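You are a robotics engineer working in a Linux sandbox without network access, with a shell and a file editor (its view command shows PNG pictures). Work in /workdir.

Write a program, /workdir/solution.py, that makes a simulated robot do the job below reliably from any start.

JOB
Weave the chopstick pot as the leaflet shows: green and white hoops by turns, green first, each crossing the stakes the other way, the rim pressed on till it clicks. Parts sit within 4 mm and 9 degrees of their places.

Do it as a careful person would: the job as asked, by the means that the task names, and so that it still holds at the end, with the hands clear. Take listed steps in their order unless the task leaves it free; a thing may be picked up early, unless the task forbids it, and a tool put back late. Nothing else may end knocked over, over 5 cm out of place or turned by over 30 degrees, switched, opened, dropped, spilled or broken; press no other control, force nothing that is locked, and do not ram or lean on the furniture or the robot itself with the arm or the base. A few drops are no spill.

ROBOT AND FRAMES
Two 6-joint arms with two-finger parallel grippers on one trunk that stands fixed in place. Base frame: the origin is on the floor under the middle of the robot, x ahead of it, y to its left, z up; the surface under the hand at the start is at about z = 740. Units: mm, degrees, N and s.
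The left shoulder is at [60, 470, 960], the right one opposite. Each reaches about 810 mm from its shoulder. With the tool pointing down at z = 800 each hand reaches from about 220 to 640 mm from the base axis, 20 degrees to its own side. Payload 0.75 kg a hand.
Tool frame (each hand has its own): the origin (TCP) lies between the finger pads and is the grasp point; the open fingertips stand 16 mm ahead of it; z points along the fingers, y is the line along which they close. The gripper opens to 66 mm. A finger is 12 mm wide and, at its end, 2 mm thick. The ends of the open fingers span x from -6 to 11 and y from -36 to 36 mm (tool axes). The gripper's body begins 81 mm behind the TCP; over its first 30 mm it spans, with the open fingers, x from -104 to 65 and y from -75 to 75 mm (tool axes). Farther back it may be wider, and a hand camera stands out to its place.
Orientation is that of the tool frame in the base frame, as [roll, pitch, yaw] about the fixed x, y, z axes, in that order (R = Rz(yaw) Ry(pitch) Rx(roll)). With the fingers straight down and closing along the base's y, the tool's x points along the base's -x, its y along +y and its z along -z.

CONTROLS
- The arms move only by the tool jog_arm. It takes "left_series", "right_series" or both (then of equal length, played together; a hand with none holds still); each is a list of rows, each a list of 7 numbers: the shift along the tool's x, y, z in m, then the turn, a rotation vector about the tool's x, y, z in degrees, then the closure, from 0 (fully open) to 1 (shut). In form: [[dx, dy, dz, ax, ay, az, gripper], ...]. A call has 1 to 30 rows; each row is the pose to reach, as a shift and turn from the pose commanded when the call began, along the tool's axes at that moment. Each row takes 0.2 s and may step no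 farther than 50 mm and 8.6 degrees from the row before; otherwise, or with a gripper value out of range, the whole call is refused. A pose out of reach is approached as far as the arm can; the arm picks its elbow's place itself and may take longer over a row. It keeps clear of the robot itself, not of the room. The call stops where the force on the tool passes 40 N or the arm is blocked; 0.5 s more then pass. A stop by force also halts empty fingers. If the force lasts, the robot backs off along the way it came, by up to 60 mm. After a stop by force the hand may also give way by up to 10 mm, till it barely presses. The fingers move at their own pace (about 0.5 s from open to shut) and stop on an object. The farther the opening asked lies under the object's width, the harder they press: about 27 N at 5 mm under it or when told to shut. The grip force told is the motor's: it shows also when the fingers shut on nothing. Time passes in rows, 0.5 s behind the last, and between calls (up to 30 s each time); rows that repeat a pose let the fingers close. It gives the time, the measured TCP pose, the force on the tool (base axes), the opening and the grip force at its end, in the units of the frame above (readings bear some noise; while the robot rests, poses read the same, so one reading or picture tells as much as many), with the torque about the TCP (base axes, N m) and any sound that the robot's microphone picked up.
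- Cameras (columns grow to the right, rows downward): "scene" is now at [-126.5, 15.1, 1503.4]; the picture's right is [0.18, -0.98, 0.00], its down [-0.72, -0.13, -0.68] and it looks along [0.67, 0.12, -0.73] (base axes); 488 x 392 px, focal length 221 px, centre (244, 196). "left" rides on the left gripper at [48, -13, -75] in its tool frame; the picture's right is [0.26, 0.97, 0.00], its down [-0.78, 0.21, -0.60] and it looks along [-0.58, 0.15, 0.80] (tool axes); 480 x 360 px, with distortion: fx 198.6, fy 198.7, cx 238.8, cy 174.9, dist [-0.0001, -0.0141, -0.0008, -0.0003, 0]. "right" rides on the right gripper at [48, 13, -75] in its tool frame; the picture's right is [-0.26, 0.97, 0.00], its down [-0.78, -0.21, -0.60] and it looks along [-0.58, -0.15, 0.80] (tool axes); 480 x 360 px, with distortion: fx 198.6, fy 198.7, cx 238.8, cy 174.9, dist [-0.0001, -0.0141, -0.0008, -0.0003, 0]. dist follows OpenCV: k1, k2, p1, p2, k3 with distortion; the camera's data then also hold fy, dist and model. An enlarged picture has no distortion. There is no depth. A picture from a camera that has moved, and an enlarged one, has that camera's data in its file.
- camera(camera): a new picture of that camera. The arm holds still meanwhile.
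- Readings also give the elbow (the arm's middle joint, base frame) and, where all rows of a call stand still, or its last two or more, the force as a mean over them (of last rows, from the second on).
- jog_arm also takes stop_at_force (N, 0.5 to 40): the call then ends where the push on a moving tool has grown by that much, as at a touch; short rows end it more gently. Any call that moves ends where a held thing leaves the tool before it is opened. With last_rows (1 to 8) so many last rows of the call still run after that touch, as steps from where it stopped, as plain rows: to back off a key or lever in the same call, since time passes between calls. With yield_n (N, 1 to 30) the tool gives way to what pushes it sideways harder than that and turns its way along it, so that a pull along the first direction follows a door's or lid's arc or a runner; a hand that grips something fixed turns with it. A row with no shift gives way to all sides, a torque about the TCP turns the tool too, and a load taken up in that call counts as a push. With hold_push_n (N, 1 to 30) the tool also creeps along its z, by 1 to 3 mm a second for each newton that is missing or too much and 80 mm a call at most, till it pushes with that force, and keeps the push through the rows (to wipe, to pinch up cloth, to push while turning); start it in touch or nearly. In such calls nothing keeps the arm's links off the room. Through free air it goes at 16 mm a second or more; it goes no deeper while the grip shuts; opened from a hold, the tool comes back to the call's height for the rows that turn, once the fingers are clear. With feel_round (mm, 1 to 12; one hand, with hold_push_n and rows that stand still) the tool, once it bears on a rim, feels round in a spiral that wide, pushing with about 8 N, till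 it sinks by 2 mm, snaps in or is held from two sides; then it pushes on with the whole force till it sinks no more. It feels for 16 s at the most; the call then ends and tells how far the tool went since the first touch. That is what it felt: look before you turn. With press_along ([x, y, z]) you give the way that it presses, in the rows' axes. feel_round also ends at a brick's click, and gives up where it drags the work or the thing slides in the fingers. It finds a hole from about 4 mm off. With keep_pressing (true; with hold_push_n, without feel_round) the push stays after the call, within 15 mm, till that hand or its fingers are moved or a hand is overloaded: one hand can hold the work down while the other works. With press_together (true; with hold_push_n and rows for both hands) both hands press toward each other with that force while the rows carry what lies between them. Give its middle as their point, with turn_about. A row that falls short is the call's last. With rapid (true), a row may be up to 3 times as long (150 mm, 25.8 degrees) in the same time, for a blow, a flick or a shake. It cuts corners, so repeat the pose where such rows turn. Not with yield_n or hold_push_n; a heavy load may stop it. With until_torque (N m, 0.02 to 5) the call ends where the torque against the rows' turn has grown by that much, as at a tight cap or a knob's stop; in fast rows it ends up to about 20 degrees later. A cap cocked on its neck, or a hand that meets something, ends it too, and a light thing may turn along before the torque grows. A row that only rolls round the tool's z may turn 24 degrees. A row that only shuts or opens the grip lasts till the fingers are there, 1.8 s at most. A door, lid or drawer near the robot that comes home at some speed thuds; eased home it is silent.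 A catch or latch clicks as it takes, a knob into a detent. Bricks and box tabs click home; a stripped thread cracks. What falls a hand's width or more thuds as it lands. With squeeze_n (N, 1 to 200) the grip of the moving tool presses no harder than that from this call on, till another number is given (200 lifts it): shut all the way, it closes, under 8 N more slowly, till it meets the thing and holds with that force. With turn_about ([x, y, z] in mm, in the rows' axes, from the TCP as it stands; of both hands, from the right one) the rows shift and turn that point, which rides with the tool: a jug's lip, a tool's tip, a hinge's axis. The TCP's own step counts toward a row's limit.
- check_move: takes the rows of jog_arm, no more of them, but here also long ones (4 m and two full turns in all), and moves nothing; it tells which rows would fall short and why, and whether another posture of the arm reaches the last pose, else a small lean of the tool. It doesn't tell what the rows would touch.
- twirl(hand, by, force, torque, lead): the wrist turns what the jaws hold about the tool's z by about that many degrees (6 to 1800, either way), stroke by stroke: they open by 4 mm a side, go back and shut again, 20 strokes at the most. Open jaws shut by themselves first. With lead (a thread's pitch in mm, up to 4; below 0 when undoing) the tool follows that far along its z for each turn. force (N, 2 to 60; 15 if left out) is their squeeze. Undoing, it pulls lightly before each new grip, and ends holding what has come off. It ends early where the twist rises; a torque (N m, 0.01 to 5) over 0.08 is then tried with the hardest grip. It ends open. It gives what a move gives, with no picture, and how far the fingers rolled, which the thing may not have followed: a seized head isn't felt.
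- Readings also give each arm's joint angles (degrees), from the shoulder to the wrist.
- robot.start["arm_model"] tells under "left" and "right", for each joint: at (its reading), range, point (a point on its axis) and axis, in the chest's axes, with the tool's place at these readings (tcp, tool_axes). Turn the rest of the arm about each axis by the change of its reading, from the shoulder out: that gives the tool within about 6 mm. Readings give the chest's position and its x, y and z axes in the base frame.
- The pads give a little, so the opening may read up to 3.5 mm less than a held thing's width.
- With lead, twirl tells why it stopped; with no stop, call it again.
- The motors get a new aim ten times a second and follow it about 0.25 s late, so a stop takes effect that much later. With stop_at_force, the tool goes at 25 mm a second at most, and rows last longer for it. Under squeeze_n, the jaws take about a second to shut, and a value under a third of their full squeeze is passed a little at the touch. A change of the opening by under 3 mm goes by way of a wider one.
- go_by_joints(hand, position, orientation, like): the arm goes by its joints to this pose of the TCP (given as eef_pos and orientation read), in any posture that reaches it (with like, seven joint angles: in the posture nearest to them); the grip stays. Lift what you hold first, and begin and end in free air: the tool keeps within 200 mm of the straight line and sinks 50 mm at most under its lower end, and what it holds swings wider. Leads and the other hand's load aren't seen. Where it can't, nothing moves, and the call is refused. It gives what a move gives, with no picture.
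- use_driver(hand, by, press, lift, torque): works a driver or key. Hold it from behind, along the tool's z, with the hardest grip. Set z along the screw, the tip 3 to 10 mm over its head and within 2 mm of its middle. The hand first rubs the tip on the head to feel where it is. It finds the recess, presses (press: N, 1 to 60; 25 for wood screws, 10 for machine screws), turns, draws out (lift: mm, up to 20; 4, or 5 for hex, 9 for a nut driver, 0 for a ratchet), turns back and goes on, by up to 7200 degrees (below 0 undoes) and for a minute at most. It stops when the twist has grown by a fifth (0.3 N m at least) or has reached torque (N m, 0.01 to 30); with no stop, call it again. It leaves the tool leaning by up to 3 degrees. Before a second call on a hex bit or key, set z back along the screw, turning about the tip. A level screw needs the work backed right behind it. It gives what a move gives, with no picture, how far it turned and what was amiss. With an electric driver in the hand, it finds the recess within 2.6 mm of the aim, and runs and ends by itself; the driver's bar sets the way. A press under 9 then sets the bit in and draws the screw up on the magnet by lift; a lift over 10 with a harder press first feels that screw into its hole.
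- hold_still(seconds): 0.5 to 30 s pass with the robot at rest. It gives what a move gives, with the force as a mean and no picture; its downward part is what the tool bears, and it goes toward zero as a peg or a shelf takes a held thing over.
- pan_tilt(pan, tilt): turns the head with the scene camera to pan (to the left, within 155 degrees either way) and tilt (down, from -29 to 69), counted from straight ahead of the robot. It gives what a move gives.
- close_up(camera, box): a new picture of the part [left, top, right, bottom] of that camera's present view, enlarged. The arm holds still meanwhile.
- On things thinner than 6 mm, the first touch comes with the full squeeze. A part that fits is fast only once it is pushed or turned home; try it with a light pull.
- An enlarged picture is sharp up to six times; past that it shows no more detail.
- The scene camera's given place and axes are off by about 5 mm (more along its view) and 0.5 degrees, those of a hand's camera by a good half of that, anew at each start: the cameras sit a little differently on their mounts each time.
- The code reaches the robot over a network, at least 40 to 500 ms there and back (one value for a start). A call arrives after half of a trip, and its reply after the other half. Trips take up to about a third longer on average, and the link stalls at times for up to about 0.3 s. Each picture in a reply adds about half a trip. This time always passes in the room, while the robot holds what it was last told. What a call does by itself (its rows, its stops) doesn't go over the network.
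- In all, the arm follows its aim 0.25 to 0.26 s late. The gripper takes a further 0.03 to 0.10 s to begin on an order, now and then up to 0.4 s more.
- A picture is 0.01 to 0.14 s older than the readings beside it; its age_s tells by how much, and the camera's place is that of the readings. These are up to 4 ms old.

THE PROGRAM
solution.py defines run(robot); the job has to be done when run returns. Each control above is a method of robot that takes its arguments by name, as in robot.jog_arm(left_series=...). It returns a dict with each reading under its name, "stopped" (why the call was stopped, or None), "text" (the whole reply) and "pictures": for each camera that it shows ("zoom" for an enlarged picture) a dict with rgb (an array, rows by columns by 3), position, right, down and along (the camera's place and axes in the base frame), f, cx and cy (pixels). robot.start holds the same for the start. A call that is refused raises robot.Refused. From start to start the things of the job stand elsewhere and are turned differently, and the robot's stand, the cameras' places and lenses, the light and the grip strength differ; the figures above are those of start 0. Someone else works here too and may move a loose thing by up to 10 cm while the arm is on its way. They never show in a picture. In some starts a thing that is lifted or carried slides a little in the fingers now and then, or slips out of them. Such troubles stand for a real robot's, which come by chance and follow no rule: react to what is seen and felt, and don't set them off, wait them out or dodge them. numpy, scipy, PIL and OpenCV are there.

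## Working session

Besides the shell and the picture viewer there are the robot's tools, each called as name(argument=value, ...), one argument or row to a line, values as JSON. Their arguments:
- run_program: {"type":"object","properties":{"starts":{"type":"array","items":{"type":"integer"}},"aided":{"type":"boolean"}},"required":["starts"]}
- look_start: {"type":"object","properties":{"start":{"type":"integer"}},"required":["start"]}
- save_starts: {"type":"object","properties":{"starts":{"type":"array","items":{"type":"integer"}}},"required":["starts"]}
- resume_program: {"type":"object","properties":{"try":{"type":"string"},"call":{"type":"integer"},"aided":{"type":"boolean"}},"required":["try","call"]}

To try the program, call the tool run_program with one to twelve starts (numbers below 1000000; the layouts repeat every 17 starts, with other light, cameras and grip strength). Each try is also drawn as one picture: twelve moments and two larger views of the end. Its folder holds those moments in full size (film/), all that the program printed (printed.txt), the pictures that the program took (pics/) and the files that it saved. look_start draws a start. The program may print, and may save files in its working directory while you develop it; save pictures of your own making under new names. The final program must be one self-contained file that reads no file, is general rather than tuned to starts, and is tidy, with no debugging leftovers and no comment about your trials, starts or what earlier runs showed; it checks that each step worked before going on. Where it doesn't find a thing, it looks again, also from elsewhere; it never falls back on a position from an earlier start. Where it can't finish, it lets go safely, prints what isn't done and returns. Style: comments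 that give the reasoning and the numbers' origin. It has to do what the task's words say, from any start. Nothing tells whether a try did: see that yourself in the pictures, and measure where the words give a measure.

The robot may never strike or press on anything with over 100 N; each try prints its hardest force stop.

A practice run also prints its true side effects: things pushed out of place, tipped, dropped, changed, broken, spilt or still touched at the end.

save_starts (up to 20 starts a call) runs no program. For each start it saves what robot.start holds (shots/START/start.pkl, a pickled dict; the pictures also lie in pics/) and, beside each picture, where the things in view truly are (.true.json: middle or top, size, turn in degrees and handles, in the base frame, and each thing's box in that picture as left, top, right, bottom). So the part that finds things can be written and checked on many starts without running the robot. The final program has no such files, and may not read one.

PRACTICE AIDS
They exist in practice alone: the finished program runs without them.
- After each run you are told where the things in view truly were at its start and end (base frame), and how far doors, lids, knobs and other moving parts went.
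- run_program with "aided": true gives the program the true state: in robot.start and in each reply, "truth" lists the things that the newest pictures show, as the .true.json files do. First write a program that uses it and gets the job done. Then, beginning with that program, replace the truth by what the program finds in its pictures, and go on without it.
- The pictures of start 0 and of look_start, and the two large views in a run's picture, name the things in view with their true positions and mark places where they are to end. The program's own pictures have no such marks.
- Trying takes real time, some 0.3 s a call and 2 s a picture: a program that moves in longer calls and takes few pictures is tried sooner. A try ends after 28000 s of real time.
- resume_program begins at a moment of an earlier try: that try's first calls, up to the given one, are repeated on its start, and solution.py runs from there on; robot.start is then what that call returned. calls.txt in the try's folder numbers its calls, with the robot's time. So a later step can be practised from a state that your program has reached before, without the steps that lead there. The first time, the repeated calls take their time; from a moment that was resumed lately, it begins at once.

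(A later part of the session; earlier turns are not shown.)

```bash
cd /workdir; sed -n 1,420p src/e_job.py
```

```text
# ---------------------------------------------------------------- the job

# The leaflet's order, after the stakes.
WEAVE = [Green, White] * 4 + [Rim]
# Middles of the pictures that cover the table within the arms' reach, each 230 mm to all sides.
SPOTS = {'left': [(480, 150), (280, 230), (430, 500), (260, 560), (600, 480), (600, 180), (430, 0),
                  (200, 200), (330, 60), (430, 340), (200, 400), (430, 620)],
         'right': [(430, -200), (260, -180), (600, -170), (430, -400), (260, -20), (260, -350), (600, -350)]}
# A wall stands to the left of the table, at this y or farther, and 120 mm or more beyond any part.
WALL = 600
# With a stake hanging straight, the left arm works well up to this far from its shoulder.
NEAR_ENOUGH = 525


def cheapest(options, what):
    """The rest of the option (cost, ...) that costs least."""
    best = min(options, key=lambda option: option[0], default=(np.inf,))
    if best[0] == np.inf:
        raise Lost(f'no way to {what}')
    return best[1:]


class Job:
    """What is known of the table and the pot, and the steps that lead on from there.

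    The left arm builds the pot. The right one brings it what lies out of its reach.
    """

    def __init__(self, robot):
        self.arms = self.left, self.right = Arm(robot, 'left'), Arm(robot, 'right')
        self.busy = self.left
        self.pot, self.rack, self.rings = Pot(), Rack(range(8)), []
        self.ready = self.surveyed = self.shaken = self.ferrying = self.done = False
        # The thing that has gone missing, the hand's pose that this step is after, and those that failed.
        self.sought, self.attempt, self.failed = None, None, []
        # Places that are surely on the table, and the one that the foot is to be dragged to.
        self.places = self.goal = None
        # How far a stake lands from where it was poised; learnt from every miss.
        self.drift = None
        # Where round the pot the last hoop was let go, till it is seen in its place; the hoops that never were.
        self.loose, self.unseen = None, []

    @property
    def things(self):
        return [thing for thing in (self.pot, self.rack, *self.rings) if thing.pose is not None]

    @property
    def progress(self):
        return len(self.pot.filled) + len(self.pot.rings)

    def step(self):
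        holding, self.attempt = [arm for arm in self.arms if arm.held], None
        if self.shaken:
            self.busy.recover()
            self.shaken = False
        elif not self.ready:
            self.get_ready()
        elif self.sought:
            self.seek(self.sought)
        elif not self.surveyed:
            self.survey()
        elif holding:
            arm, = holding
            if isinstance(arm.held, Stake):
                self.plant()
            elif not self.ferrying:
                self.weave()
            else:
                self.lay_down(arm)
        elif self.loose is not None:
            self.settle()
        elif not self.pot.filled and self.left.distance(self.pot.pose) > NEAR_ENOUGH:
            self.fetch_foot()
        elif len(self.pot.filled) < 8:
            self.take_stake()
        elif len(self.pot.rings) < len(WEAVE):
            self.take_next_ring()
        else:
            self.press_rim()

    def heed(self, trouble):
        """Sets the next steps on putting a trouble right."""
        self.shaken = True
        if isinstance(trouble, Lost):
            self.sought, self.surveyed = trouble.thing, self.surveyed and trouble.thing is not None
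        if isinstance(trouble, Slip):
            arm = self.busy
            thing, T, arm.held = arm.held, arm.tool @ arm.hold, None
            if isinstance(thing, Stake):
                if apart(T, self.rack.pose @ self.rack.seat(thing.slot)) < 15:
                    self.rack.filled.add(thing.slot)
            elif apart(T, self.pot.pose) < 10 and not self.ferrying:
                self.count_on(thing)
            else:
                thing.pose, self.sought = thing.level(T), thing
                self.rings.append(thing)
        if self.attempt is not None:
            self.failed.append(self.attempt)
        # A ring that is still in the fingers is laid down, and gripped anew.
        self.ferrying = True

    # ---- looking

    def use(self, arm, thing=None):
        """Clears the table for one arm, which takes up the errors with which it last saw a thing."""
        if self.busy is not arm:
            self.busy.park()
        self.busy = arm
        arm.errors = (thing.errors if thing else {}).get(arm.name, arm.base[0])

    def look(self, arm, points):
        view = arm.look(points)
        return view.behind(app(view.tool @ arm.hold, piece) for piece in arm.held.pieces()) if arm.held else view

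    def place(self, arm, thing, view, seen, again=False):
        """Takes a sighting as a thing's pose, in the one of its like turns that is nearest to the old."""
        if thing.pose is not None:
            turn = heading((inv(seen.pose) @ thing.pose)[:3, 0])
            seen = seen._replace(pose=seen.pose @ spin(turn - wrap(turn, thing.period)))
        old = thing.pose  #D
        thing.pose = arm.calibrate(view, seen, thing.top, again)
        thing.errors[arm.name] = arm.errors
        log('    see', arm.name, thing.name, six(thing.pose), 'moved', old is not None and six(inv(old) @ seen.pose), round(seen.share, 2), arm.errors[:6])  #D

    def see(self, arm, thing, again=False):
        """Measures a thing from where the hand is."""
        view = self.look(arm, thing.around(10))
        seen = thing.measure(view, thing.pose)
        rec('see', view, T=seen.pose, T0=thing.pose, thing=copy.deepcopy(thing), share=seen.share)  #D
        if not thing.sure(seen):
            view = self.look(arm, thing.around(55))
            seen = next(iter(thing.find(view, thing.pose, 40)), None)
            rec('refind', view, T=seen and seen.pose, T0=thing.pose, thing=copy.deepcopy(thing))  #D
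            if seen is None:
                raise Lost(f'the {thing.name} is not where it was', thing)
        self.place(arm, thing, view, seen, again)
        view.pose = arm.camera(view.q, arm.errors)
        return view

    def confirm(self, measure, least):
        """Whether a part is seen in its place on the pot, from where the hand is or else from two other sides."""
        arm, pot = self.left, self.pot
        for turn in (None, 0, 50):
            if turn is not None:
                arm.set_jaws(66)
                arm.travel(arm.vantage(raised(pot.pose, 70), 240, turn, lean=-20))
            if measure(self.see(arm, pot)).share > least:
                return True
        return False

    def see_held(self, arm):
        """Measures how the thing sits in the fingers. Returns whether it was seen there."""
        seen = arm.held.measure_held(arm, [app(self.pot.pose, solid) for solid in self.pot.cover()])
        log('    held', arm.held.name, six(inv(arm.hold) @ seen.pose), round(seen.share, 2), arm.opening)  #D
        if seen.share > .55:
            arm.hold = seen.pose
        return seen.share > .55

    def overlook(self, arm, xy):
        spot = level(xy, TABLE + 15)
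        self.use(arm)
        arm.travel(arm.vantage(level((xy[0], min(xy[1], WALL - 140)), TABLE + 15), 420))
        view = self.look(arm, app(spot, circle(230, 0, 12)))
        rec('over', view, spot=spot, arm=arm.name)  #D
        return view, spot

    def get_ready(self):
        for arm in self.arms:
            arm.rise()
        self.study(self.right, White())
        self.study(self.left, self.pot)
        self.ready, self.sought = True, None

    def study(self, arm, thing):
        """Finds the arm's errors by seeing one thing with the hand turned three ways."""
        mounted = False
        for xy in SPOTS[arm.name]:
            view, spot = self.overlook(arm, xy)
            if not mounted:
                mounted = arm.find_mount()
                view.pose = arm.camera(view.q, arm.errors)
            rims = Rim().find(view, spot, 230)
            found = [seen for seen in thing.find(view, spot, 230) if all(apart(seen.pose, rim.pose) > 50 for rim in rims)]
            if found and mounted:
                break
        else:
            raise Trouble(f'found no {thing.name}')
        thing.pose = thing.level(min(found, key=lambda seen: abs(arm.distance(seen.pose) - 430)).pose)
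        for count, (turn, distance) in enumerate(((0, 300), (80, 260), (-80, 260), (0, 240))):
            # Aslant, because seen along its axis a ring looks the same whichever way it is tilted.
            arm.travel(arm.vantage(thing.pose, distance, turn, lean=-15))
            self.see(arm, thing, again=count > 0)
        arm.keep_errors()
        log('studied', arm.name, arm.errors, np.sqrt(np.diag(arm.doubt)))  #D

    def missing(self, found):
        """The kinds of which fewer have been found than the pot still needs."""
        have = [type(thing) for thing in found + self.pot.rings + [arm.held for arm in self.arms]]
        return [kind for kind in (Pot, Rack, Rim, Green, White) if have.count(kind) < max(1, WEAVE.count(kind))]

    def seek(self, thing):
        """Looks round a thing's old place from three sides; someone may have moved it by 100 mm."""
        arm = self.left if isinstance(thing, Holder) else min(self.arms, key=lambda arm: arm.distance(thing.pose))
        self.use(arm)
        if not arm.held:
            arm.set_jaws(66)
        for turn, distance in ((0, 360), (50, 420), (-50, 420)):
            arm.travel(arm.vantage(level((thing.pose[0, 3], min(thing.pose[1, 3], WALL - 170)), thing.top), distance, turn))
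            view = self.look(arm, thing.around(125))
            found = [seen for seen in thing.find(view, thing.pose, 125)
                     if all(other.room(seen.pose[:2, 3]) > 10 for other in self.things if other is not thing)]
            rec('seek', view, T=found[0].pose if found else None, T0=thing.pose, thing=copy.deepcopy(thing))  #D
            if found:
                self.place(arm, thing, view, found[0])
                thing.pose, self.sought = thing.level(thing.pose), None
                return
        if thing is self.pot and len(thing.rings) == len(WEAVE):
            # It was sought by its rim, which may have come off.
            thing.rings.pop()
            self.surveyed = False
        if isinstance(thing, Holder) and thing.filled:
            raise Lost(f'found no {thing.name}', thing)
        thing.pose = None
        raise Lost(f'the {thing.name} is nowhere near its old place')

    def survey(self):
        """Looks the table over, till everything is found."""
        found = [holder for holder in (self.pot, self.rack) if holder.pose is not None]
        spots = [(arm, xy) for arm in self.arms for xy in SPOTS[arm.name]]
        while spots and self.missing(found):
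            # The white hoops and the rim mostly lie to the right, the rest to the left.
            side = self.left if {Pot, Rack, Green} & set(self.missing(found)) else self.right
            arm, xy = spots.pop(next((i for i, (arm, _) in enumerate(spots) if arm is side), 0))
            view, spot = self.overlook(arm, xy)
            for kind in self.missing(found):
                if arm is self.right and issubclass(kind, Holder):
                    continue
                for seen in {Pot: self.pot, Rack: self.rack}.get(kind, kind()).find(view, spot, 230):
                    # The rim comes first, as its edges can pass for a white hoop's.
                    if kind in self.missing(found) and all(other.room(seen.pose[:2, 3]) > 10 for other in found):
                        thing = {Pot: self.pot, Rack: self.rack}.get(kind, kind())
                        self.place(arm, thing, view, seen)
                        thing.pose = thing.level(thing.pose)
                        found.append(thing)
        self.rings = [thing for thing in found if isinstance(thing, Ring)]
        if self.missing(found):
            raise Lost(f'found no {self.missing(found)[0].name}')
        if self.places is None:
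            self.chart()
            # Seen from afar, the rack may have been placed some slots off.
            self.sought = self.rack
        self.surveyed = True

    def chart(self):
        """Whatever lies between the parts is table, and so is what their inner halves cover (20 mm)."""
        hull = cv2.convexHull(np.float32([thing.pose[:2, 3] for thing in self.things]))
        grid = itertools.product(range(150, 800, 15), range(-500, 800, 15))
        self.places = np.array([xy for xy in grid if cv2.pointPolygonTest(hull, xy, True) > -20], float)

    # ---- planning

    def solids(self, but=None):
        return np.vstack([thing.solid() for thing in self.things if thing is not but])

    def strain(self, arm, T, opening, solids, least=8, lift=35):
        """How awkward a pose is: leaning, turned, stretched, near to things or tried in vain. Infinite if it can't be had."""
        if not (arm.reaches(T) and arm.reaches(raised(T, lift))):
            return np.inf
        room, q = clearance(T, opening, solids), arm.joints(T)
        if room < least or app(T, BODY)[:, 1].max() > max(WALL, self.places[:, 1].max() + 120):
            return np.inf
        # Within 30 mm and 14 degrees (a quarter in the axes) counts as the same pose.
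        tried = sum(apart(T, X) < 30 and abs(T - X)[:3, :3].max() < .25 for X in self.failed)
        stretch = max(0, 45 - q[2]) / 3 + 2 * max(0, q[1] - 65)
        return 180 - tilt(T) + abs(q[5]) / 15 + stretch + max(0, 3 * least - room) * 16 / least + 40 * tried

    def best_grip(self, arm, ring, T, holds, leans):
        """(cost, tool on the ring, ring in the tool) for a ring at pose T; the camera's side shows it best."""
        solids = self.solids(but=ring)
        return min(((self.strain(arm, T @ G, ring.opening, solids) + risk + 4 * (hold[1, 3] * arm.side > 0), G, hold)
                    for lean in leans for risk, G, hold in ring.grips(holds, lean)), key=lambda option: option[0])

    def weaving_grip(self, ring, T):
        """Leaning by over 15 degrees, the camera would lose sight of the foot."""
        return self.best_grip(self.left, ring, T, ring.holds, (0, -8, 8, -15, 15))

    def best_place(self, arm, ring, hold):
        """(cost, pose) of a free place for a ring so held, where the left arm gets at it well."""
        others, solids = [thing for thing in self.things if thing is not ring], self.solids(but=ring)
        room = np.min([thing.room(self.places) for thing in others], 0) - ring.radius
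        # The hand needs 135 mm from the middle of the pot to come down beside its stakes.
        site = self.pot.pose[:2, 3] if self.pot.filled else self.goal
        off_pot = norm(self.places - site)
        room = np.minimum(room, off_line(self.places, self.pot.pose[:2, 3], site) - Pot.radius - ring.radius)
        far, own = (norm(self.places - some.shoulder[:2]) for some in (self.left, arm))
        costs = np.maximum(0, abs(far - 430) - 110) / 2 + np.maximum(0, 30 - room) + np.maximum(0, 170 - off_pot) / 4 + own / 100
        costs[(room < 12) | (off_pot < 135) | (np.maximum(far, own) > 680) | (norm(self.places - ring.pose[:2, 3]) < 40)] = np.inf
        for i in np.argsort(costs)[:np.isfinite(costs).sum()]:
            T = level(self.places[i], ring.top)
            T = T @ spin(arm.bearing(T) - heading(hold[0, :2]))
            cost, T = min(((self.strain(arm, T @ spin(turn) @ inv(hold), ring.opening, solids), T @ spin(turn))
                           for turn in range(-120, 121, 20)), key=lambda option: option[0])
            if cost < np.inf:
                # If the left arm can't weave it from there, it must at least be able to bring it nearer.
                onward = self.weaving_grip(ring, T)[0]
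                if onward == np.inf and arm is self.right:
                    onward = 60 + self.best_grip(self.left, ring, T, ring.holds + ring.other_holds, (-20, -30))[0]
                if onward < np.inf:
                    return costs[i] + cost + onward, T
        return np.inf, None

    def ferries(self, ring):
        """Ways to take a ring up and lay it down elsewhere; the more the hand leans, the farther it gets."""
        for arm, lean in itertools.product(self.arms, (0, -12, -22, -30)):
            cost, G, hold = self.best_grip(arm, ring, ring.pose, ring.holds + ring.other_holds, [lean])
            if cost < np.inf:
                yield cost + self.best_place(arm, ring, hold)[0], self.take_ring, ring, arm, G, hold, True

    def check_reach(self, arm, T):
        """The two arms place a thing up to 4 cm apart, so a plan holds only once this arm has seen it."""
        if not arm.reaches(T, spare=4):
            raise Trouble(f'the {arm.name} arm does not reach as planned')

    # ---- dragging

    def drag_goals(self, thing):
        """(cost, goal, rings in the way) for drawing a thing straight toward the left arm, the best first.

        A goal that is still too far is only a first stage.
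        """
        start, now = thing.pose[:2, 3], self.left.distance(thing.pose)
        holders = [holder for holder in (self.pot, self.rack) if holder is not thing]
        rings = [ring for ring in self.rings if ring is not thing]
        options = []
        for goal, distance in zip(self.places, norm(self.places - self.left.shoulder[:2])):
            path = np.linspace(start, goal, 16)
            # Beside the pot's stakes the hand needs 15 mm more.
            room = np.array([holder.room(path) - thing.radius for holder in holders])
            ends = all(end > 25 + 15 * (holder is self.pot) for holder, end in zip(holders, room[:, -1]))
            if 415 < distance < max(505, now - 50) and ends and all(room.min(1) > np.minimum(12, room[:, 0] - 1)):
                rooms = [ring.room(path) - thing.radius for ring in rings]
                blockers = [ring for ring, room in zip(rings, rooms) if room.min() < min(10, room[0] - 1) or room[-1] < 30]
                tight = sum(max(0, 50 - room[-1]) for room in rooms if room[-1] >= 30)
                short = (distance > 505) * (400 + 3 * (distance - 505))
                options.append((150 * len(blockers) + norm(goal - start) + 2 * tight + short, goal, blockers))
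        return sorted(options, key=lambda option: option[0])

    def plan_drag(self, thing, arm):
        """(cost, goal, the hand's pose on the thing, opening, rings in the way) for the best goal that the hand gets to."""
        solids = np.vstack([holder.solid() for holder in (self.pot, self.rack) if holder is not thing])
        start = thing.pose[:2, 3]
        # Pressing ahead of the middle, so that it trails and doesn't slew.
        hands = [(grip_at(level(start, thing.top, arm.bearing(thing.pose) + turn) @ pose([ahead, 0, 0]), 0, 0, lean)
                  @ pose(TIP - HEEL), opening)
                 for ahead, opening in thing.touches for turn in range(-60, 61, 20) for lean in range(0, -46, -5)]
        hands = [hand for hand in hands if self.strain(arm, *hand, solids) < np.inf]
        for _, goal, blockers in self.drag_goals(thing):
            shifts = [pose([*(goal - start) * t, 0]) for t in (1, .75, .5, .25, 0)]
            costs = [(max(self.strain(arm, shift @ T, opening, solids) for shift in shifts), goal, T, opening, blockers)
                     for T, opening in hands if arm.reaches(shifts[0] @ T)]
            best = min(costs, key=lambda option: option[0], default=(np.inf,))
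            if best[0] < np.inf:
                return best
        return np.inf, None, None, None, []

    def drag(self, thing, arm, goal, T, opening):
        """The fingertips press on a thing's top with 10 N and draw it along."""
        G, self.attempt = inv(thing.pose) @ T, T
        log('drag', thing.name, arm.name, thing.pose[:2, 3], goal, 'lean', 180 - tilt(T))  #D
        self.use(arm, thing)
        arm.set_jaws(opening)
        arm.travel(arm.within(raised(T, 35)))
        self.see(arm, thing)
        self.check_reach(arm, raised(thing.pose @ G, 18))
        arm.move(raised(thing.pose @ G, 18), step=12)
        self.see(arm, thing)
        arm.touch(thing.pose @ G, 10)
        start, shift = arm.tool, np.r_[goal - thing.pose[:2, 3], 0]
        log('  touch', six(inv(thing.pose @ G) @ start), arm.force)  #D
        path = [arm.joints(arm.within(pose(shift * t) @ start)) for t in np.linspace(0, 1, int(norm(shift) / 8) + 2)[1:]]
        arm.follow([q + arm.load(10, q) for q in path], free=False)
        log('  dragged', six(inv(pose(shift) @ thing.pose @ G) @ arm.tool), arm.force)  #D
        old, thing.errors = thing.pose, {}
        thing.pose = thing.level(pose((arm.tool - start)[:3, 3]) @ old)
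        arm.move(arm.within(raised(arm.tool, 35)), step=12, free=False)
        self.seek(thing)
        if apart(thing.pose, old) < norm(shift) / 3:
            raise Trouble(f'the {thing.name} has not come along')

    def fetch_foot(self):
        """The foot is too wide to grip, so it is dragged, once the hoops are out of its way."""
        self.goal, T, opening, blockers = cheapest([self.plan_drag(self.pot, self.left)], 'bring the foot within reach')
        if blockers:
            act, *details = cheapest(self.ferries(blockers[0]), f'move a {blockers[0].name}')
            return act(*details)
        self.drag(self.pot, self.left, self.goal, T, opening)

    # ---- the stakes

    def best_slot(self, hold, opening):
        """(cost, slot, turn) for a stake so held. Far slots come first, so no stake stands in the way in."""
        arm, pot, solids = self.left, self.pot, self.solids()
        options = []
        for k, turn in itertools.product(set(range(8)) - pot.filled, (0, 180)):
            T = pot.pose @ pot.seat(k) @ spin(turn) @ inv(hold)
            # A stake between the camera and the slot hides it.
            camera, mouth = (T @ self.left.mount)[:2, 3], (pot.pose @ pot.slots[k])[:2, 3]
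            hidden = sum(off_line((pot.pose @ pot.slots[j])[:2, 3], mouth, camera) < 9 for j in pot.filled)
            cost = self.strain(arm, T, opening, solids, least=1.5, lift=45) + 15 * hidden
            options.append((cost - arm.distance(pot.pose @ pot.slots[k]), k, turn))
        return min(options)

    def see_top(self, arm, T):
        view = arm.look(app(T, np.vstack([box(14, 14, 5), box(14, 14, -35)])))
        seen = Stake.measure_top(view, T)
        rec('top', view, T=seen.pose, kind='Stake', share=seen.share); log('    top', six(inv(T) @ seen.pose), round(seen.share, 2))  #D
        return seen

    def best_stake(self):
        """(slot in the rack, grip, opening). The nearest comes first, so no stake stands in the way out."""
```

```bash
cd /workdir; sed -n 420,810p src/e_job.py
```

```text
        """(slot in the rack, grip, opening). The nearest comes first, so no stake stands in the way out."""
        arm, rack, solids = self.left, self.rack, self.solids(but=self.rack)
        if not rack.filled:
            raise Trouble('no stake is left in the rack')
        k = min(rack.filled, key=lambda k: arm.distance(rack.pose @ rack.seat(k)))
        return cheapest([(self.strain(arm, rack.pose @ rack.seat(k) @ G, opening, solids) + opening
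                          + self.best_slot(inv(G), opening)[0], k, G, opening)
                         for G, opening in Stake.grips], 'grip a stake')

    def take_stake(self):
        arm, rack = self.left, self.rack
        k, G, opening = self.best_stake()
        self.attempt = rack.pose @ rack.seat(k) @ G
        log('take stake', k, 'lean', 180 - tilt(G), opening, arm.joints(self.attempt))  #D
        self.use(arm, rack)
        arm.set_jaws(66)
        arm.travel(arm.within(raised(self.attempt, 45)))
        self.see(arm, rack)
        top = rack.pose @ rack.seat(k)
        seen = self.see_top(arm, top)
        # Against another stake it doesn't show, but the open jaws allow for its sway.
        if seen.share > .6:
            top[:3, 3] += np.clip(seen.pose - top, -5, 5)[:3, 3]
        T = top @ G
        arm.set_jaws(opening)
        arm.move(raised(T, 28), step=15)
        arm.trim(raised(T, 28))
        arm.move(T, step=10)
        hold = inv(arm.tool) @ top
        log('  at', six(G @ hold))  #D
        arm.grip(0)
        if arm.opening < Stake.least_opening:
            arm.grip(opening)
            raise Lost('the fingers missed the stake', rack)
        # The pads centre it and square it.
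        arm.held, arm.hold, arm.release = Stake(k), pose((hold - inv(G))[:3, 3] * [1, 0, 1]) @ inv(G), opening
        rack.filled.remove(k)
        arm.move(raised(T, 35), step=10, free=False)
        log('  lifted', arm.opening)  #D
        self.check_grip(arm)

    def poise(self, goal, point, near, height=7):
        """Hovers so that a point of the held thing will land within near of where goal() has it.

        The gears have play that the readings don't show, so only a picture after the last move counts.
        Returns where it will land.
        """
        arm = self.left
        for count in range(8):
            arm.trim(goal(), point, near, height)
            self.see(arm, self.pot)
            aside, above = arm.miss(goal(), point)
            log('     poised', aside, above)  #D
            if norm(aside) < (1.2 + .1 * count) * near and abs(above - height) < 3:
                return aside
        raise Trouble(f'the {arm.held.name} cannot be brought over its place')

    def plant(self):
        """Sets the held stake into a slot, which takes it from 1.1 mm off at most.

        The stake bends rather than slides, so after a miss it is lifted and aimed anew.
        """
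        arm, pot = self.left, self.pot
        cost, k, turn = self.best_slot(arm.hold, arm.release)
        cheapest([(cost,)], 'reach a slot')
        log('plant', k, turn)  #D
        if self.drift is None:
            # The arm gives outward as it sinks.
            self.drift = -.8 * way(arm.bearing(pot.pose))[:2]

        def goal(height, aside=(0, 0)):
            """The tool's pose with the stake's end that high over the slot's mouth."""
            return pose([*aside, 0]) @ pot.pose @ pot.slots[k] @ level((0, 0), Stake.length + height, turn) @ inv(arm.hold)

        def end():
            return app(arm.tool @ arm.hold, Stake.end) - (pot.pose @ pot.slots[k])[:3, 3]

        self.attempt = goal(-pot.depth)
        self.use(arm, pot)
        arm.travel(arm.within(raised(goal(0), arm.cruise - goal(0)[2, 3])))
        self.check_grip(arm)
        self.see(arm, pot)
        arm.travel(goal(14))
        self.see_held(arm)
        self.see(arm, pot)
        for _ in range(8):
            point = app(arm.hold, Stake.end)
            aimed = self.poise(lambda: goal(0, -self.drift), point, .7) - self.drift
            # The foot's top stops it at 0; the bevel of the mouth holds it at -2, till it is pushed harder.
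            for depth in (8, 12):
                arm.sink(point, end()[2] + depth)
                self.see(arm, pot)
                log('   sunk', end(), 'aimed', aimed, 'drift', self.drift, arm.force)  #D
                if not -3.5 < end()[2] < -1.3:
                    break
            if end()[2] < -3:
                arm.move(goal(2 - pot.depth), step=5, free=False)
                log('   in', end(), arm.force)  #D
                if end()[2] < -10:
                    break
            if self.see_held(arm):
                # The end lies where the camera's ray through it meets the top of the foot.
                ray = app(arm.tool @ arm.hold, Stake.end) - (arm.tool @ arm.mount)[:3, 3]
                landed = (end() - ray * end()[2] / ray[2])[:2]
                self.drift += .5 * np.clip(landed - aimed - self.drift, -3, 3)
                log('   blocked', end(), 'landed', landed)  #D
            arm.move(goal(12), step=8, free=False)
            self.check_grip(arm)
            self.see_held(arm)
        else:
            raise Trouble('the stake does not find its slot')
        for force in (10, 18):
            arm.press(force)
            log('   pressed', force, end(), arm.force)  #D
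        if end()[2] > -15:
            raise Trouble('the stake does not go home')
        self.let_go(arm)
        pot.filled.add(k)
        if not self.confirm(lambda view: self.see_top(arm, pot.pose @ pot.seat(k)), .5):
            pot.filled.remove(k)
            raise Trouble('the stake does not stand in its slot')

    def check_grip(self, arm):
        if arm.opening < arm.held.least_opening:
            raise Slip(f'the {arm.held.name} is not in the fingers')

    def let_go(self, arm):
        arm.held = None
        arm.grip(arm.release)
        arm.move(arm.within(raised(arm.tool, 40)), step=12, free=False)

    # ---- the rings

    def take_next_ring(self):
        """Takes the handiest one; if even that is awkward (a cost over 50), it may first be brought nearer."""
        rings = [ring for ring in self.rings if type(ring) is WEAVE[len(self.pot.rings)]]
        options = []
        for ring in rings:
            cost, G, hold = self.weaving_grip(ring, ring.pose)
            options.append((cost, self.take_ring, ring, self.left, G, hold, False))
        if min(option[0] for option in options) > 50:
            ring = min(rings, key=lambda ring: self.left.distance(ring.pose))
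            options += self.ferries(ring)
            # The rim's wall is wide enough to press on; dragging it counts as much as a plain ferry.
            for arm in self.arms if isinstance(ring, Rim) else ():
                cost, goal, T, opening, _ = self.plan_drag(ring, arm)
                options.append((cost + 60, self.drag, ring, arm, goal, T, opening))
        log('  options', [round(option[0], 0) for option in options])  #D
        act, *details = cheapest(options, f'take a {rings[0].name}')
        act(*details)

    def take_ring(self, ring, arm, G, hold, ferrying):
        self.attempt = ring.pose @ G
        log('take', ring.name, arm.name, ferrying, 'lean', 180 - tilt(G), arm.joints(ring.pose @ G))  #D
        self.use(arm, ring)
        arm.set_jaws(ring.opening)
        arm.travel(arm.within(raised(ring.pose @ G, 70)))
        self.see(arm, ring)
        self.check_reach(arm, ring.pose @ G)
        arm.move(raised(ring.pose @ G, ring.bite + 11), step=20)
        self.see(arm, ring)
        T = ring.pose @ G
        arm.trim(raised(T, ring.bite + 8))
        # Stretched out, the arm may stop 3 mm short; by the second time it has learnt that.
        for _ in range(3):
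            arm.move(T, step=8)
            log('  at', six(inv(arm.tool) @ T))  #D
            if arm.miss(T, TIP)[1] < 1.5:
                break
            arm.move(raised(T, 10), step=8)
        # The pads centre it along their closing axis.
        arm.hold, arm.release = pose((inv(arm.tool) @ T)[:3, 3] * [1, 0, 1]) @ hold, ring.wall + 8
        arm.grip(0)
        arm.held, self.ferrying = ring, ferrying
        self.rings.remove(ring)
        arm.move(arm.within(raised(T, 45)), step=15, free=False)
        self.check_grip(arm)
        if not self.see_held(arm):
            if ring.find(arm.look(ring.around(45)), ring.pose, 30):
                raise Slip(f'the fingers missed the {ring.name}')
            self.check_ring(arm)

    def check_ring(self, arm):
        """A ring that isn't seen may yet hang askew in the fingers, so they open only at the table."""
        self.check_grip(arm)
        if not self.see_held(arm):
            raise Trouble(f'the {arm.held.name} is not seen in the fingers')

    def lay_down(self, arm):
        ring = arm.held
        place, = cheapest([self.best_place(arm, ring, arm.hold)], f'lay the {ring.name} down')
        log('lay down', six(place))  #D
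        T = place @ inv(arm.hold)
        self.use(arm)
        arm.travel(arm.within(raised(T, 80)))
        arm.move(raised(T, 10), step=20)
        arm.move(T, step=5, free=False)
        log('  down', six(inv(T) @ arm.tool), arm.force)  #D
        ring.pose, ring.errors = level((arm.tool @ arm.hold)[:2, 3], ring.top, heading(place[:3, 0])), {}
        self.rings.append(ring)
        self.let_go(arm)
        self.see(arm, ring)

    def weave(self):
        """Threads the held ring over the tips of the stakes, which take it from 2.4 mm off at most."""
        arm, pot, ring = self.left, self.pot, self.left.held
        n, solids = len(pot.rings), self.solids(but=pot)

        def goal(gap, turn):
            return pot.pose @ level((0, 0), pot.tips + ring.height + gap, turn) @ inv(arm.hold)

        def gaps():
            """Heights over the tips all round the ring's lower edge."""
            return app(inv(pot.pose) @ arm.tool @ arm.hold, circle(38, -ring.height, 8))[:, 2] - pot.tips

        def offset():  #D
            return six(inv(goal(0, turn) @ arm.hold) @ arm.tool @ arm.hold)  #D

        arm.heard = ''
        turn, = cheapest([(self.strain(arm, goal(0, turn), arm.release, solids, lift=25), turn)
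                          for turn in range(45 * n, 45 * n + 360, max(ring.period, 30))], 'reach the pot')
        self.attempt = goal(0, turn)
        log('weave', n, ring.name, turn, arm.joints(goal(0, turn)), 'side', arm.hold[:3, 3])  #D
        self.use(arm, pot)
        arm.travel(goal(28, turn))
        self.see(arm, pot)
        for _ in range(4):
            arm.move(goal(ring.hover + 7, turn), step=8, free=False)
            self.check_ring(arm)
            self.see(arm, pot)
            point = app(arm.hold, [0, 0, -ring.height])
            self.poise(lambda: goal(0, turn), point, .8, ring.hover)
            log('   poised', offset())  #D
            for depth in (5, 8):
                arm.sink(point, gaps().mean() + depth)
                log('   down', offset(), arm.force)  #D
                # The rim now hides too much of the pot to see it by.
                if isinstance(ring, Hoop):
                    self.see(arm, pot)
                seen = self.see_held(arm)
                log('   seen', offset(), gaps().min(), gaps().max())  #D
                # A tip in the way stops the hand, or tilts the ring in the fingers.
                if not seen or gaps().max() < -2.5 or np.ptp(gaps()) > 3.5:
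                    break
            if seen and gaps().max() < -2.5 and np.ptp(gaps()) < 4.5:
                break
        else:
            arm.move(goal(14, turn), step=8, free=False)
            raise Trouble(f'the {ring.name} does not go over the stakes')
        if isinstance(ring, Hoop):
            arm.sink(point, max(3, gaps().mean() + 12))
        log('   deep', offset(), arm.force)  #D
        self.count_on(ring)
        self.let_go(arm)

    def count_on(self, ring):
        self.pot.rings.append(ring)
        if isinstance(ring, Hoop):
            self.loose = heading(app(inv(self.pot.pose) @ self.left.tool, TIP))

    def settle(self):
        """A hoop slides down to its place by itself. If it has jammed askew, it is tamped, first where it was held."""
        pot, gap = self.pot, 22.5 + self.loose - self.loose % 45
        self.use(self.left, pot)
        for turn in (None, 0, 90, -90, 180):
            if turn is not None:
                self.tamp(gap + turn)
            # In its place two thirds of its outline are found, or more; askew, a half at most.
            if self.confirm(pot.measure_hoop, .6):
                self.loose = None
                return
        ring, self.loose = pot.rings[-1], None
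        ring.pose = pot.pose
        try:
            self.seek(ring)
            self.rings.append(pot.rings.pop())
        except Lost:
            # It hasn't fallen off, so the next ring may yet bring it down.
            self.unseen.append(len(pot.rings))

    def tamp(self, gap):
        """Lowers the shut fingertips between two stakes. They fit in there by 15 mm, and stop short of a hoop in its place."""
        arm, pot = self.left, self.pot
        hold = spin(gap) @ pose([38, 0, max(pot.tips - 15, pot.last_place[2, 3] + 2)])
        G = min((grip_at(hold, 0, turn, 0) for turn in (0, 180)), key=lambda G: abs(arm.joints(pot.pose @ G)[5]))
        log('tamp', gap, arm.joints(pot.pose @ G))  #D
        if arm.reaches(raised(pot.pose @ G, 45)):
            arm.set_jaws(0)
            arm.travel(raised(pot.pose @ G, 45))
            self.see(arm, pot)
            arm.move(raised(pot.pose @ G, 28), step=12)
            arm.trim(raised(pot.pose @ G, 28))
            arm.move(pot.pose @ G, step=5, free=False)
            log('  tamped', six(inv(pot.pose @ G) @ arm.tool), arm.force)  #D
            arm.move(raised(pot.pose @ G, 45), step=12, free=False)

    def press_rim(self):
        """Presses across the rim with the open fingertips, in the middle and to either side, harder by steps, till it clicks."""
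        arm, pot = self.left, self.pot
        self.use(arm, pot)
        # Till it clicks it sits 3 mm above its place.
        top = upright(raised(pot.pose @ pot.last_place, 3))

        def hand(ahead):
            touch = level(top[:2, 3], top[2, 3], arm.bearing(top)) @ pose([ahead, 0, 0])
            poses = [grip_at(touch, 0, 0, lean) for lean in range(0, -31, -5)]
            return next((T for T in poses if arm.reaches(raised(T, 25))), poses[-1])

        arm.set_jaws(66)
        arm.travel(raised(hand(0), 25))
        for force, ahead in itertools.product((10, 16, 22), (0, 12, -12)):
            view = arm.look(app(top, circle(55, 0)))
            seen = pot.rings[-1].measure(view, top)
            rec('rim', view, T=seen.pose, kind='Rim', share=seen.share); log('  rim', six(inv(top) @ seen.pose), seen.share)  #D
            if seen.share < .5 or tilt(seen.pose) > 12:
                raise Lost('the rim is not where it was', pot)
            if self.clicked:
                break
            top[:3, 3] = seen.pose[:3, 3]
            arm.touch(hand(ahead), force)
            log('  press', force, ahead, six(inv(hand(ahead)) @ arm.tool), arm.force, arm.heard[-20:])  #D
            arm.move(raised(hand(ahead), 25), step=8, free=False)
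        if not self.clicked:
            raise Trouble('the rim has not clicked')
        for turn in (0, 60):  #D
            arm.travel(arm.vantage(pot.pose @ pose([0, 0, 70]), 260, turn, lean=-35))  #D
            rec('woven', arm.look(pot.around(20)), thing=copy.deepcopy(pot))  #D
        self.done = True

    @property
    def clicked(self):
        return any(sound in self.left.heard for sound in ('click', 'snap'))

    # ---- the end

    def put_down(self, arm):
        """Frees the hand at the table, on the place with the most room that the arm reaches."""
        room = np.min([thing.room(self.places) for thing in self.things], 0)
        height = Stake.length if isinstance(arm.held, Stake) else arm.held.height
        for xy in self.places[np.argsort(-room)]:
            T = level(xy, TABLE + height)
            T = T @ spin(arm.bearing(T) - heading(arm.hold[0, :2])) @ inv(arm.hold)
            if arm.reaches(T):
                arm.travel(raised(T, 15))
                arm.move(T, step=5, free=False)
                return self.let_go(arm)

    def finish(self):
        self.busy.recover()
        for arm in self.arms:
            if arm.held:
                self.use(arm)
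                self.put_down(arm)
        self.busy.park()

    def report(self):
        doubts = ''.join(f' Hoop {n} was not seen in its place.' for n in self.unseen)
        if self.done:
            return 'The pot is woven, and its rim has clicked.' + doubts
        stakes, hoops = 8 - len(self.pot.filled), max(0, 8 - len(self.pot.rings))
        return f'Not done: {stakes} stakes and {hoops} hoops are missing, and the rim is not pressed on.' + doubts


def run(robot):
    job = Job(robot)  #F
    job = make(robot)  #D
    # The most parts that have been on the pot; the steps taken since then, and those that failed.
    most = steps = troubles = 0
    while not job.done and steps < 60 and troubles < 8:
        try:
            checkpoint(job)  #D
            job.step()
        except (Trouble, robot.Refused) as trouble:
            log('TROUBLE', trouble)  #D
            print(f'Trying again: {trouble}.')
            job.heed(trouble)
            troubles += 1
        steps += 1
        if job.progress > most:
            most, job.failed = job.progress, []
            steps = troubles = 0
    try:
        job.finish()
    except (Trouble, robot.Refused) as trouble:
        print(f'The hands are not clear: {trouble}.')
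    print(job.report())
```

```bash
cd /workdir; cat src/a_geom.py src/b_view.py
```

```text
import copy
import itertools
from collections import namedtuple

import cv2
import numpy as np
from scipy.spatial.transform import Rotation


class Trouble(Exception):
    """A check failed: the step has to be tried anew."""


class Slip(Trouble):
    """The fingers no longer hold what they took."""


class Lost(Trouble):
    """A thing isn't where it was. If none is named, the whole table has to be looked over again."""

    def __init__(self, message, thing=None):
        super().__init__(message)
        self.thing = thing


# ---------------------------------------------------------------- geometry
# Units are mm and degrees. A pose is a 4 x 4 matrix.

def rot(v):
    return cv2.Rodrigues(np.radians(np.array(v, float)))[0]


def rotvec(R):
    return Rotation.from_matrix(R).as_rotvec(degrees=True)


def pose(p=(0, 0, 0), R=np.eye(3)):
    T = np.eye(4)
    T[:3, :3], T[:3, 3] = R, p
    return T


def spin(angle):
    return pose(R=rot([0, 0, angle]))


def inv(T):
    return pose(-T[:3, :3].T @ T[:3, 3], T[:3, :3].T)


def app(T, points):
    return np.asarray(points, float) @ T[:3, :3].T + T[:3, 3]


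def bump(T, x):
    """T shifted by x[:3] and turned by x[3:] along its own axes."""
    return T @ pose(x[:3], rot(x[3:6]))


def six(T):
    return np.r_[T[:3, 3], rotvec(T[:3, :3])]


def raised(T, dz):
    return pose([0, 0, dz]) @ T


def norm(v):
    return np.linalg.norm(v, axis=-1)


def unit(v):
    return v / (norm(v)[..., None] + 1e-9)


def heading(v):
    return np.degrees(np.arctan2(v[1], v[0]))


def way(angle):
    return rot([0, 0, angle])[:, 0]


def wrap(angle, period=360):
    return (angle + period / 2) % period - period / 2


def level(xy, z, yaw=0):
    return pose([xy[0], xy[1], z]) @ spin(yaw)


def down(yaw, lean=0):
    """Fingers down with the tool's x toward yaw, then leant toward its x."""
    return rot([0, 0, yaw]) @ np.diag([1., -1, -1]) @ rot([0, lean, 0])


def upright(T):
    return level(T[:2, 3], T[2, 3], heading(T[:3, 0]))


def tilt(T):
    return np.degrees(np.arccos(np.clip(T[2, 2], -1, 1)))


def apart(A, B):
    """Distance between two poses as seen from above."""
    return norm(A[:2, 3] - B[:2, 3])


def off_line(points, a, b):
    """Distance of points from the segment between a and b."""
    t = np.clip((points - a) @ (b - a) / ((b - a) @ (b - a) + 1e-9), 0, 1)
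    return norm(points - a - t[..., None] * (b - a))


def nudges(*ranges):
    """All small poses from (half range, step) for each of x, y, z and the turns about them."""
    ranges = [r or (0, 1) for r in ranges + (None,) * (6 - len(ranges))]
    steps = [np.arange(-(half // step), half // step + 1) * step for half, step in ranges]
    return np.array([bump(np.eye(4), x) for x in itertools.product(*steps)])


def slope_of(function, x):
    value = function(x)
    return value, np.stack([(function(x + d) - value) / .001 for d in .001 * np.eye(len(x))], 1)


# ---------------------------------------------------------------- shapes

class Shape:
    """A solid lofted through rings of corners, each anticlockwise from above.

    The rings run up its outside; a hollow solid goes on down its inside.
    """

    def __init__(self, rings, hollow=False, spacing=3.):
        self.rings, self.corners = len(rings), np.vstack(rings)
        index = np.arange(len(self.corners)).reshape(len(rings), -1)
        pairs = list(zip(index, np.roll(index, -1, 0)))
        faces = [[a[i - 1], a[i], b[i], b[i - 1]]
                 for a, b in (pairs if hollow else pairs[:-1]) for i in range(len(a))]
        self.faces = np.array(faces if hollow else faces + [index[0][::-1], index[-1]])
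        quads = self.corners[self.faces]
        self.middles = quads.mean(1)
        self.normals = np.cross(quads[:, 2] - quads[:, 0], quads[:, 3] - quads[:, 1])
        owner = {(f[i - 1], f[i]): k for k, f in enumerate(self.faces) for i in range(4)}
        marks, sides = [], []
        for (i, j), k in owner.items():
            a, b = self.corners[i], self.corners[j]
            marks.append(line(a, b, max(1, round(norm(b - a) / spacing))))
            sides += [(k, owner[j, i])] * len(marks[-1])
        self.marks, self.sides = np.vstack(marks), np.array(sides)

    def outline(self, T, view):
        """Marks along the silhouette, running so that the solid is on their left."""
        facing = ((app(inv(T), view.place) - self.middles) * self.normals).sum(1) > 0
        return self.marks[facing[self.sides[:, 0]] & ~facing[self.sides[:, 1]]]


def line(a, b, count):
    """Marks (place and direction) spread along an edge."""
    a, b = np.array(a, float), np.array(b, float)
    t = (np.arange(count)[:, None] + .5) / count
    return np.c_[a + (b - a) * t, np.tile(unit(b - a), (count, 1))]


def loop(corners, spacing):
    return np.vstack([line(a, b, max(1, round(norm(b - a) / spacing)))
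                      for a, b in zip(np.roll(corners, 1, 0), corners)])


def moved(T, marks):
    return np.c_[app(T, marks[:, :3]), marks[:, 3:] @ T[:3, :3].T]


def circle(radius, z, count=48):
    return np.array([radius * way(a) + [0, 0, z] for a in np.arange(count) * 360 / count])


def box(x, y, z):
    return np.array([[x, -y, z], [x, y, z], [-x, y, z], [-x, -y, z]], float)


def hoop_ring(offset, z, outer=41.5, inner=34.5, long=8.5, short=7.5):
    """A hoop's 16 corners: flats outside and inside the stakes by turns, joined by slants."""
    flats = [(outer, long, 0), (inner, short, 45)]
    mid = np.array([rot([0, 0, 90 * k + turn]) @ [r, side * half, z]
                    for k in range(4) for r, half, turn in flats for side in (-1, 1)])
    out = np.cross(unit(mid - np.roll(mid, 1, 0)), [0, 0, 1])
    mitre = out + np.roll(out, -1, 0)
    return mid + offset * mitre / (mitre * out).sum(1)[:, None]


# ---------------------------------------------------------------- pictures

class View:
    """A picture without distortion, and the pose of its camera."""

    def __init__(self, picture):
        self.rgb = picture['rgb']
        self.f, self.centre = picture['f'], np.array([picture['cx'], picture['cy']]) - .5
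        u, _, v = np.linalg.svd(np.c_[picture['right'], picture['down'], picture['along']])
        self.pose = pose(picture['position'], u @ v)
        # In logarithms, light and colour cast only add a constant; 12 tames the dark grain.
        log = np.log(cv2.GaussianBlur(self.rgb.astype(np.float32), (0, 0), .8) + 12)
        # A fourth channel is zero on all kinds of wood, and grows toward green.
        self.log = np.dstack([log, np.maximum(log[..., 1] - log[..., 0] + .2, 0)])
        self.hidden = np.zeros(self.rgb.shape[:2], np.uint8)

    @property
    def place(self):
        return self.pose[:3, 3]

    def pixel(self, points):
        c = (np.asarray(points, float) - self.place) @ self.pose[:3, :3]
        return self.centre + self.f * c[..., :2] / np.maximum(c[..., 2:], 1)

    def at(self, image, uv):
        grid = np.clip(uv, -9, 9999).astype(np.float32).reshape(len(uv), -1, 2)
        values = cv2.remap(image, grid, None, cv2.INTER_LINEAR, borderMode=cv2.BORDER_REPLICATE)
        return values.reshape(uv.shape[:-1] + image.shape[2:])

    def shows(self, uv):
        inside = (uv > 2).all(-1) & (uv < np.array(self.hidden.shape[::-1]) - 3).all(-1)
        return inside & (self.at(self.hidden, uv) == 0)

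    def across(self, marks):
        """The marks' pixels and the directions to their left."""
        uv = self.pixel(marks[:, :3])
        along = unit(self.pixel(marks[:, :3] + .1 * marks[:, 3:]) - uv)
        return uv, np.c_[along[:, 1], -along[:, 0]]

    def edges(self, marks, reach, tone):
        """For each mark the best edge within reach pixels: its pixel, normal and weight.

        Only edges count at which the tone (weights of the log channels) rises to the left.
        """
        uv, normal = self.across(marks)
        steps = np.arange(-reach - 1, reach + 1.01, .5)
        probes = uv[:, None] + normal[:, None] * steps[:, None]
        profile = sum(self.at(self.log, probes + normal[:, None, ::-1] * [side, -side])
                      for side in (-1.5, 0, 1.5)) / 3
        slope = (profile[:, 2:] - profile[:, :-2]) @ tone
        before, here, after = slope[:, :-2], slope[:, 1:-1], slope[:, 2:]
        steps = steps[2:-2]
        # A slope of .02 a pixel is the grain's, one of .1 is a clear edge.
        clear = np.minimum(here / .1, 1) * ((here >= after) & (here > before) & (here > .02))
        best = np.arange(len(uv)), (clear * np.exp(-1.4 * (steps / reach) ** 2)).argmax(1)
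        bend = np.minimum(before[best] - 2 * here[best] + after[best], -1e-6)
        offset = steps[best[1]] + np.clip(.25 * (before[best] - after[best]) / bend, -.5, .5)
        return uv + normal * offset[:, None], normal, clear[best] * self.shows(uv)

    def contrast(self, marks, poses, tone, width):
        """For each pose, how much the tone rises across the marks, over width mm a side."""
        image = self.log @ np.float32(tone)
        middle = moved(poses[len(poses) // 2], marks)
        normal = self.across(middle)[1] * np.maximum(width * self.f / norm(middle[:, :3] - self.place), 1.5)[:, None]
        uv = self.pixel(np.einsum('kij,nj->kni', poses[:, :3, :3], marks[:, :3]) + poses[:, None, :3, 3])
        rise = self.at(image, uv + normal) - self.at(image, uv - normal)
        return (np.clip(rise, -.4, .4) * self.shows(uv)).sum(1)

    def behind(self, solids):
        """The same picture, with what lies behind the hulls of these point sets left out."""
        view = copy.copy(self)
        view.hidden = self.hidden.copy()
        for points in solids:
            hull = cv2.convexHull(np.clip(self.pixel(points), -9999, 9999).astype(np.int32))
            cv2.fillConvexPoly(view.hidden, hull, 1)
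            cv2.polylines(view.hidden, [hull], True, 1, 7)
        return view

    def search(self, thing, middle, half, cell=2.5):
        """Rough (score, pose) of such things on the table within half of middle, best first.

        The picture is laid flat at the thing's height. Each of its spokes asks that the tone
        stands out at a first point against the others, and that those are bare table.
        """
        pad, count = int(abs(thing.spokes).max() / cell) + 1, int(half / cell)
        steps = np.arange(-count - pad, count + pad + .9, .5) * cell
        uv = self.pixel(np.stack(np.broadcast_arrays(
            middle[0] + steps[:, None], middle[1] + steps, thing.top), -1))
        flat, seen = self.at(self.log, uv), self.shows(uv)[::2, ::2]
        tone = flat @ np.float32(thing.hue)
        size = 2 * round(2 * thing.slack / cell) + 1
        on = cv2.dilate(tone, cv2.getStructuringElement(cv2.MORPH_ELLIPSE, (size, size)))[::2, ::2]
        # The table's sheen lifts its log green by up to .3; the leaflet's paper lies .7 above.
        bright = flat[..., 1] > np.percentile(self.log[self.hidden == 0, 1], 30) + .5
        off = (tone + bright)[::2, ::2]
        scores = []
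        for yaw in thing.headings:
            total = 0
            for spoke in np.rint(thing.spokes @ rot([0, 0, yaw])[:2, :2].T / cell).astype(int) + pad:
                first, *others = [np.s_[i:i + 2 * count + 1, j:j + 2 * count + 1] for i, j in spoke]
                rise = (on[first] - np.max([off[part] for part in others], 0)) / thing.rise
                total += np.tanh(4 * rise - 1.3) * (seen[first] & seen[others[0]])
            scores.append(cv2.blur(np.float32(total) / len(thing.spokes), (3, 3)))
        score, turn = np.max(scores, 0), np.argmax(scores, 0)
        found = []
        while score.max() > .3:
            i, j = np.unravel_index(score.argmax(), score.shape)
            xy = middle[:2] + (np.array([i, j]) - count) * cell
            found.append((score[i, j], level(xy, thing.top, thing.headings[turn[i, j]])))
            cv2.circle(score, (int(j), int(i)), int(60 / cell), 0, -1)
        return found


# A model is a list of (view, marks_of, tone); marks_of(pose, view) gives marks in its frame.
Sighting = namedtuple('Sighting', 'pose share shown doubt')


def scan(model, starts, shifts, width):
    """Of all starts, each with all shifts, the pose whose outline has the most contrast."""
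    tried = []
    for T in starts:
        values = sum(view.contrast(marks_of(T, view), T @ shifts, tone, width) for view, marks_of, tone in model)
        tried.append((values.max(), T @ shifts[values.argmax()]))
    return max(tried, key=lambda pair: pair[0])[1]


def best_of(sightings):
    """The one with the most marks on edges; by its share alone, a pose would gain by hiding marks."""
    return max(sightings, key=lambda seen: seen.share * seen.shown)


def fit(model, start, spread, reaches=(6, 5, 4, 3, 2, 2, 1.5)):
    """Lays a model onto the edges in pictures, the search narrowing through reaches (pixels).

    spread tells how far it may shift and turn from start along its own axes. Gives the pose,
    the share of the marks in view that lie on an edge, the share in view, and the pose's covariance.
    """
    x = np.zeros(6)
    prior = np.diag(1 / np.array(spread, float) ** 2)
    for reach in reaches:
        T = bump(start, x)
        views, marks = [part[0] for part in model], [marks_of(T, view) for view, marks_of, _ in model]
        found = [view.edges(moved(T, m), reach, tone) for (view, _, tone), m in zip(model, marks)]
        clear = np.concatenate([weight for _, _, weight in found])

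        def gaps(x):
            T = bump(start, x)
            return np.concatenate([((view.pixel(app(T, m[:, :3])) - uv) * normal).sum(1)
                                   for view, m, (uv, normal, _) in zip(views, marks, found)])

        gap, slopes = slope_of(gaps, x)
        step = np.zeros(6)
        for _ in range(4):
            weight = clear / (1 + ((gap + slopes @ step) / (.25 * reach)) ** 2)
            known = slopes.T @ (slopes * weight[:, None])
            step = -np.linalg.solve(known + prior, slopes.T @ (weight * gap) + prior @ x)
        x = x + step
    hits = ((clear > 0) & (abs(gap + slopes @ step) < 1.2)).sum()
    shown = sum(view.shows(view.pixel(app(T, m[:, :3]))).sum() for view, m in zip(views, marks))
    # Neighbouring marks err alike, so they count half; the .001 keeps a ring's turn finite.
    return Sighting(bump(start, x), hits / max(shown, 30), shown / len(gap),
                    np.linalg.inv(known / 2 + .001 * np.eye(6)))
```

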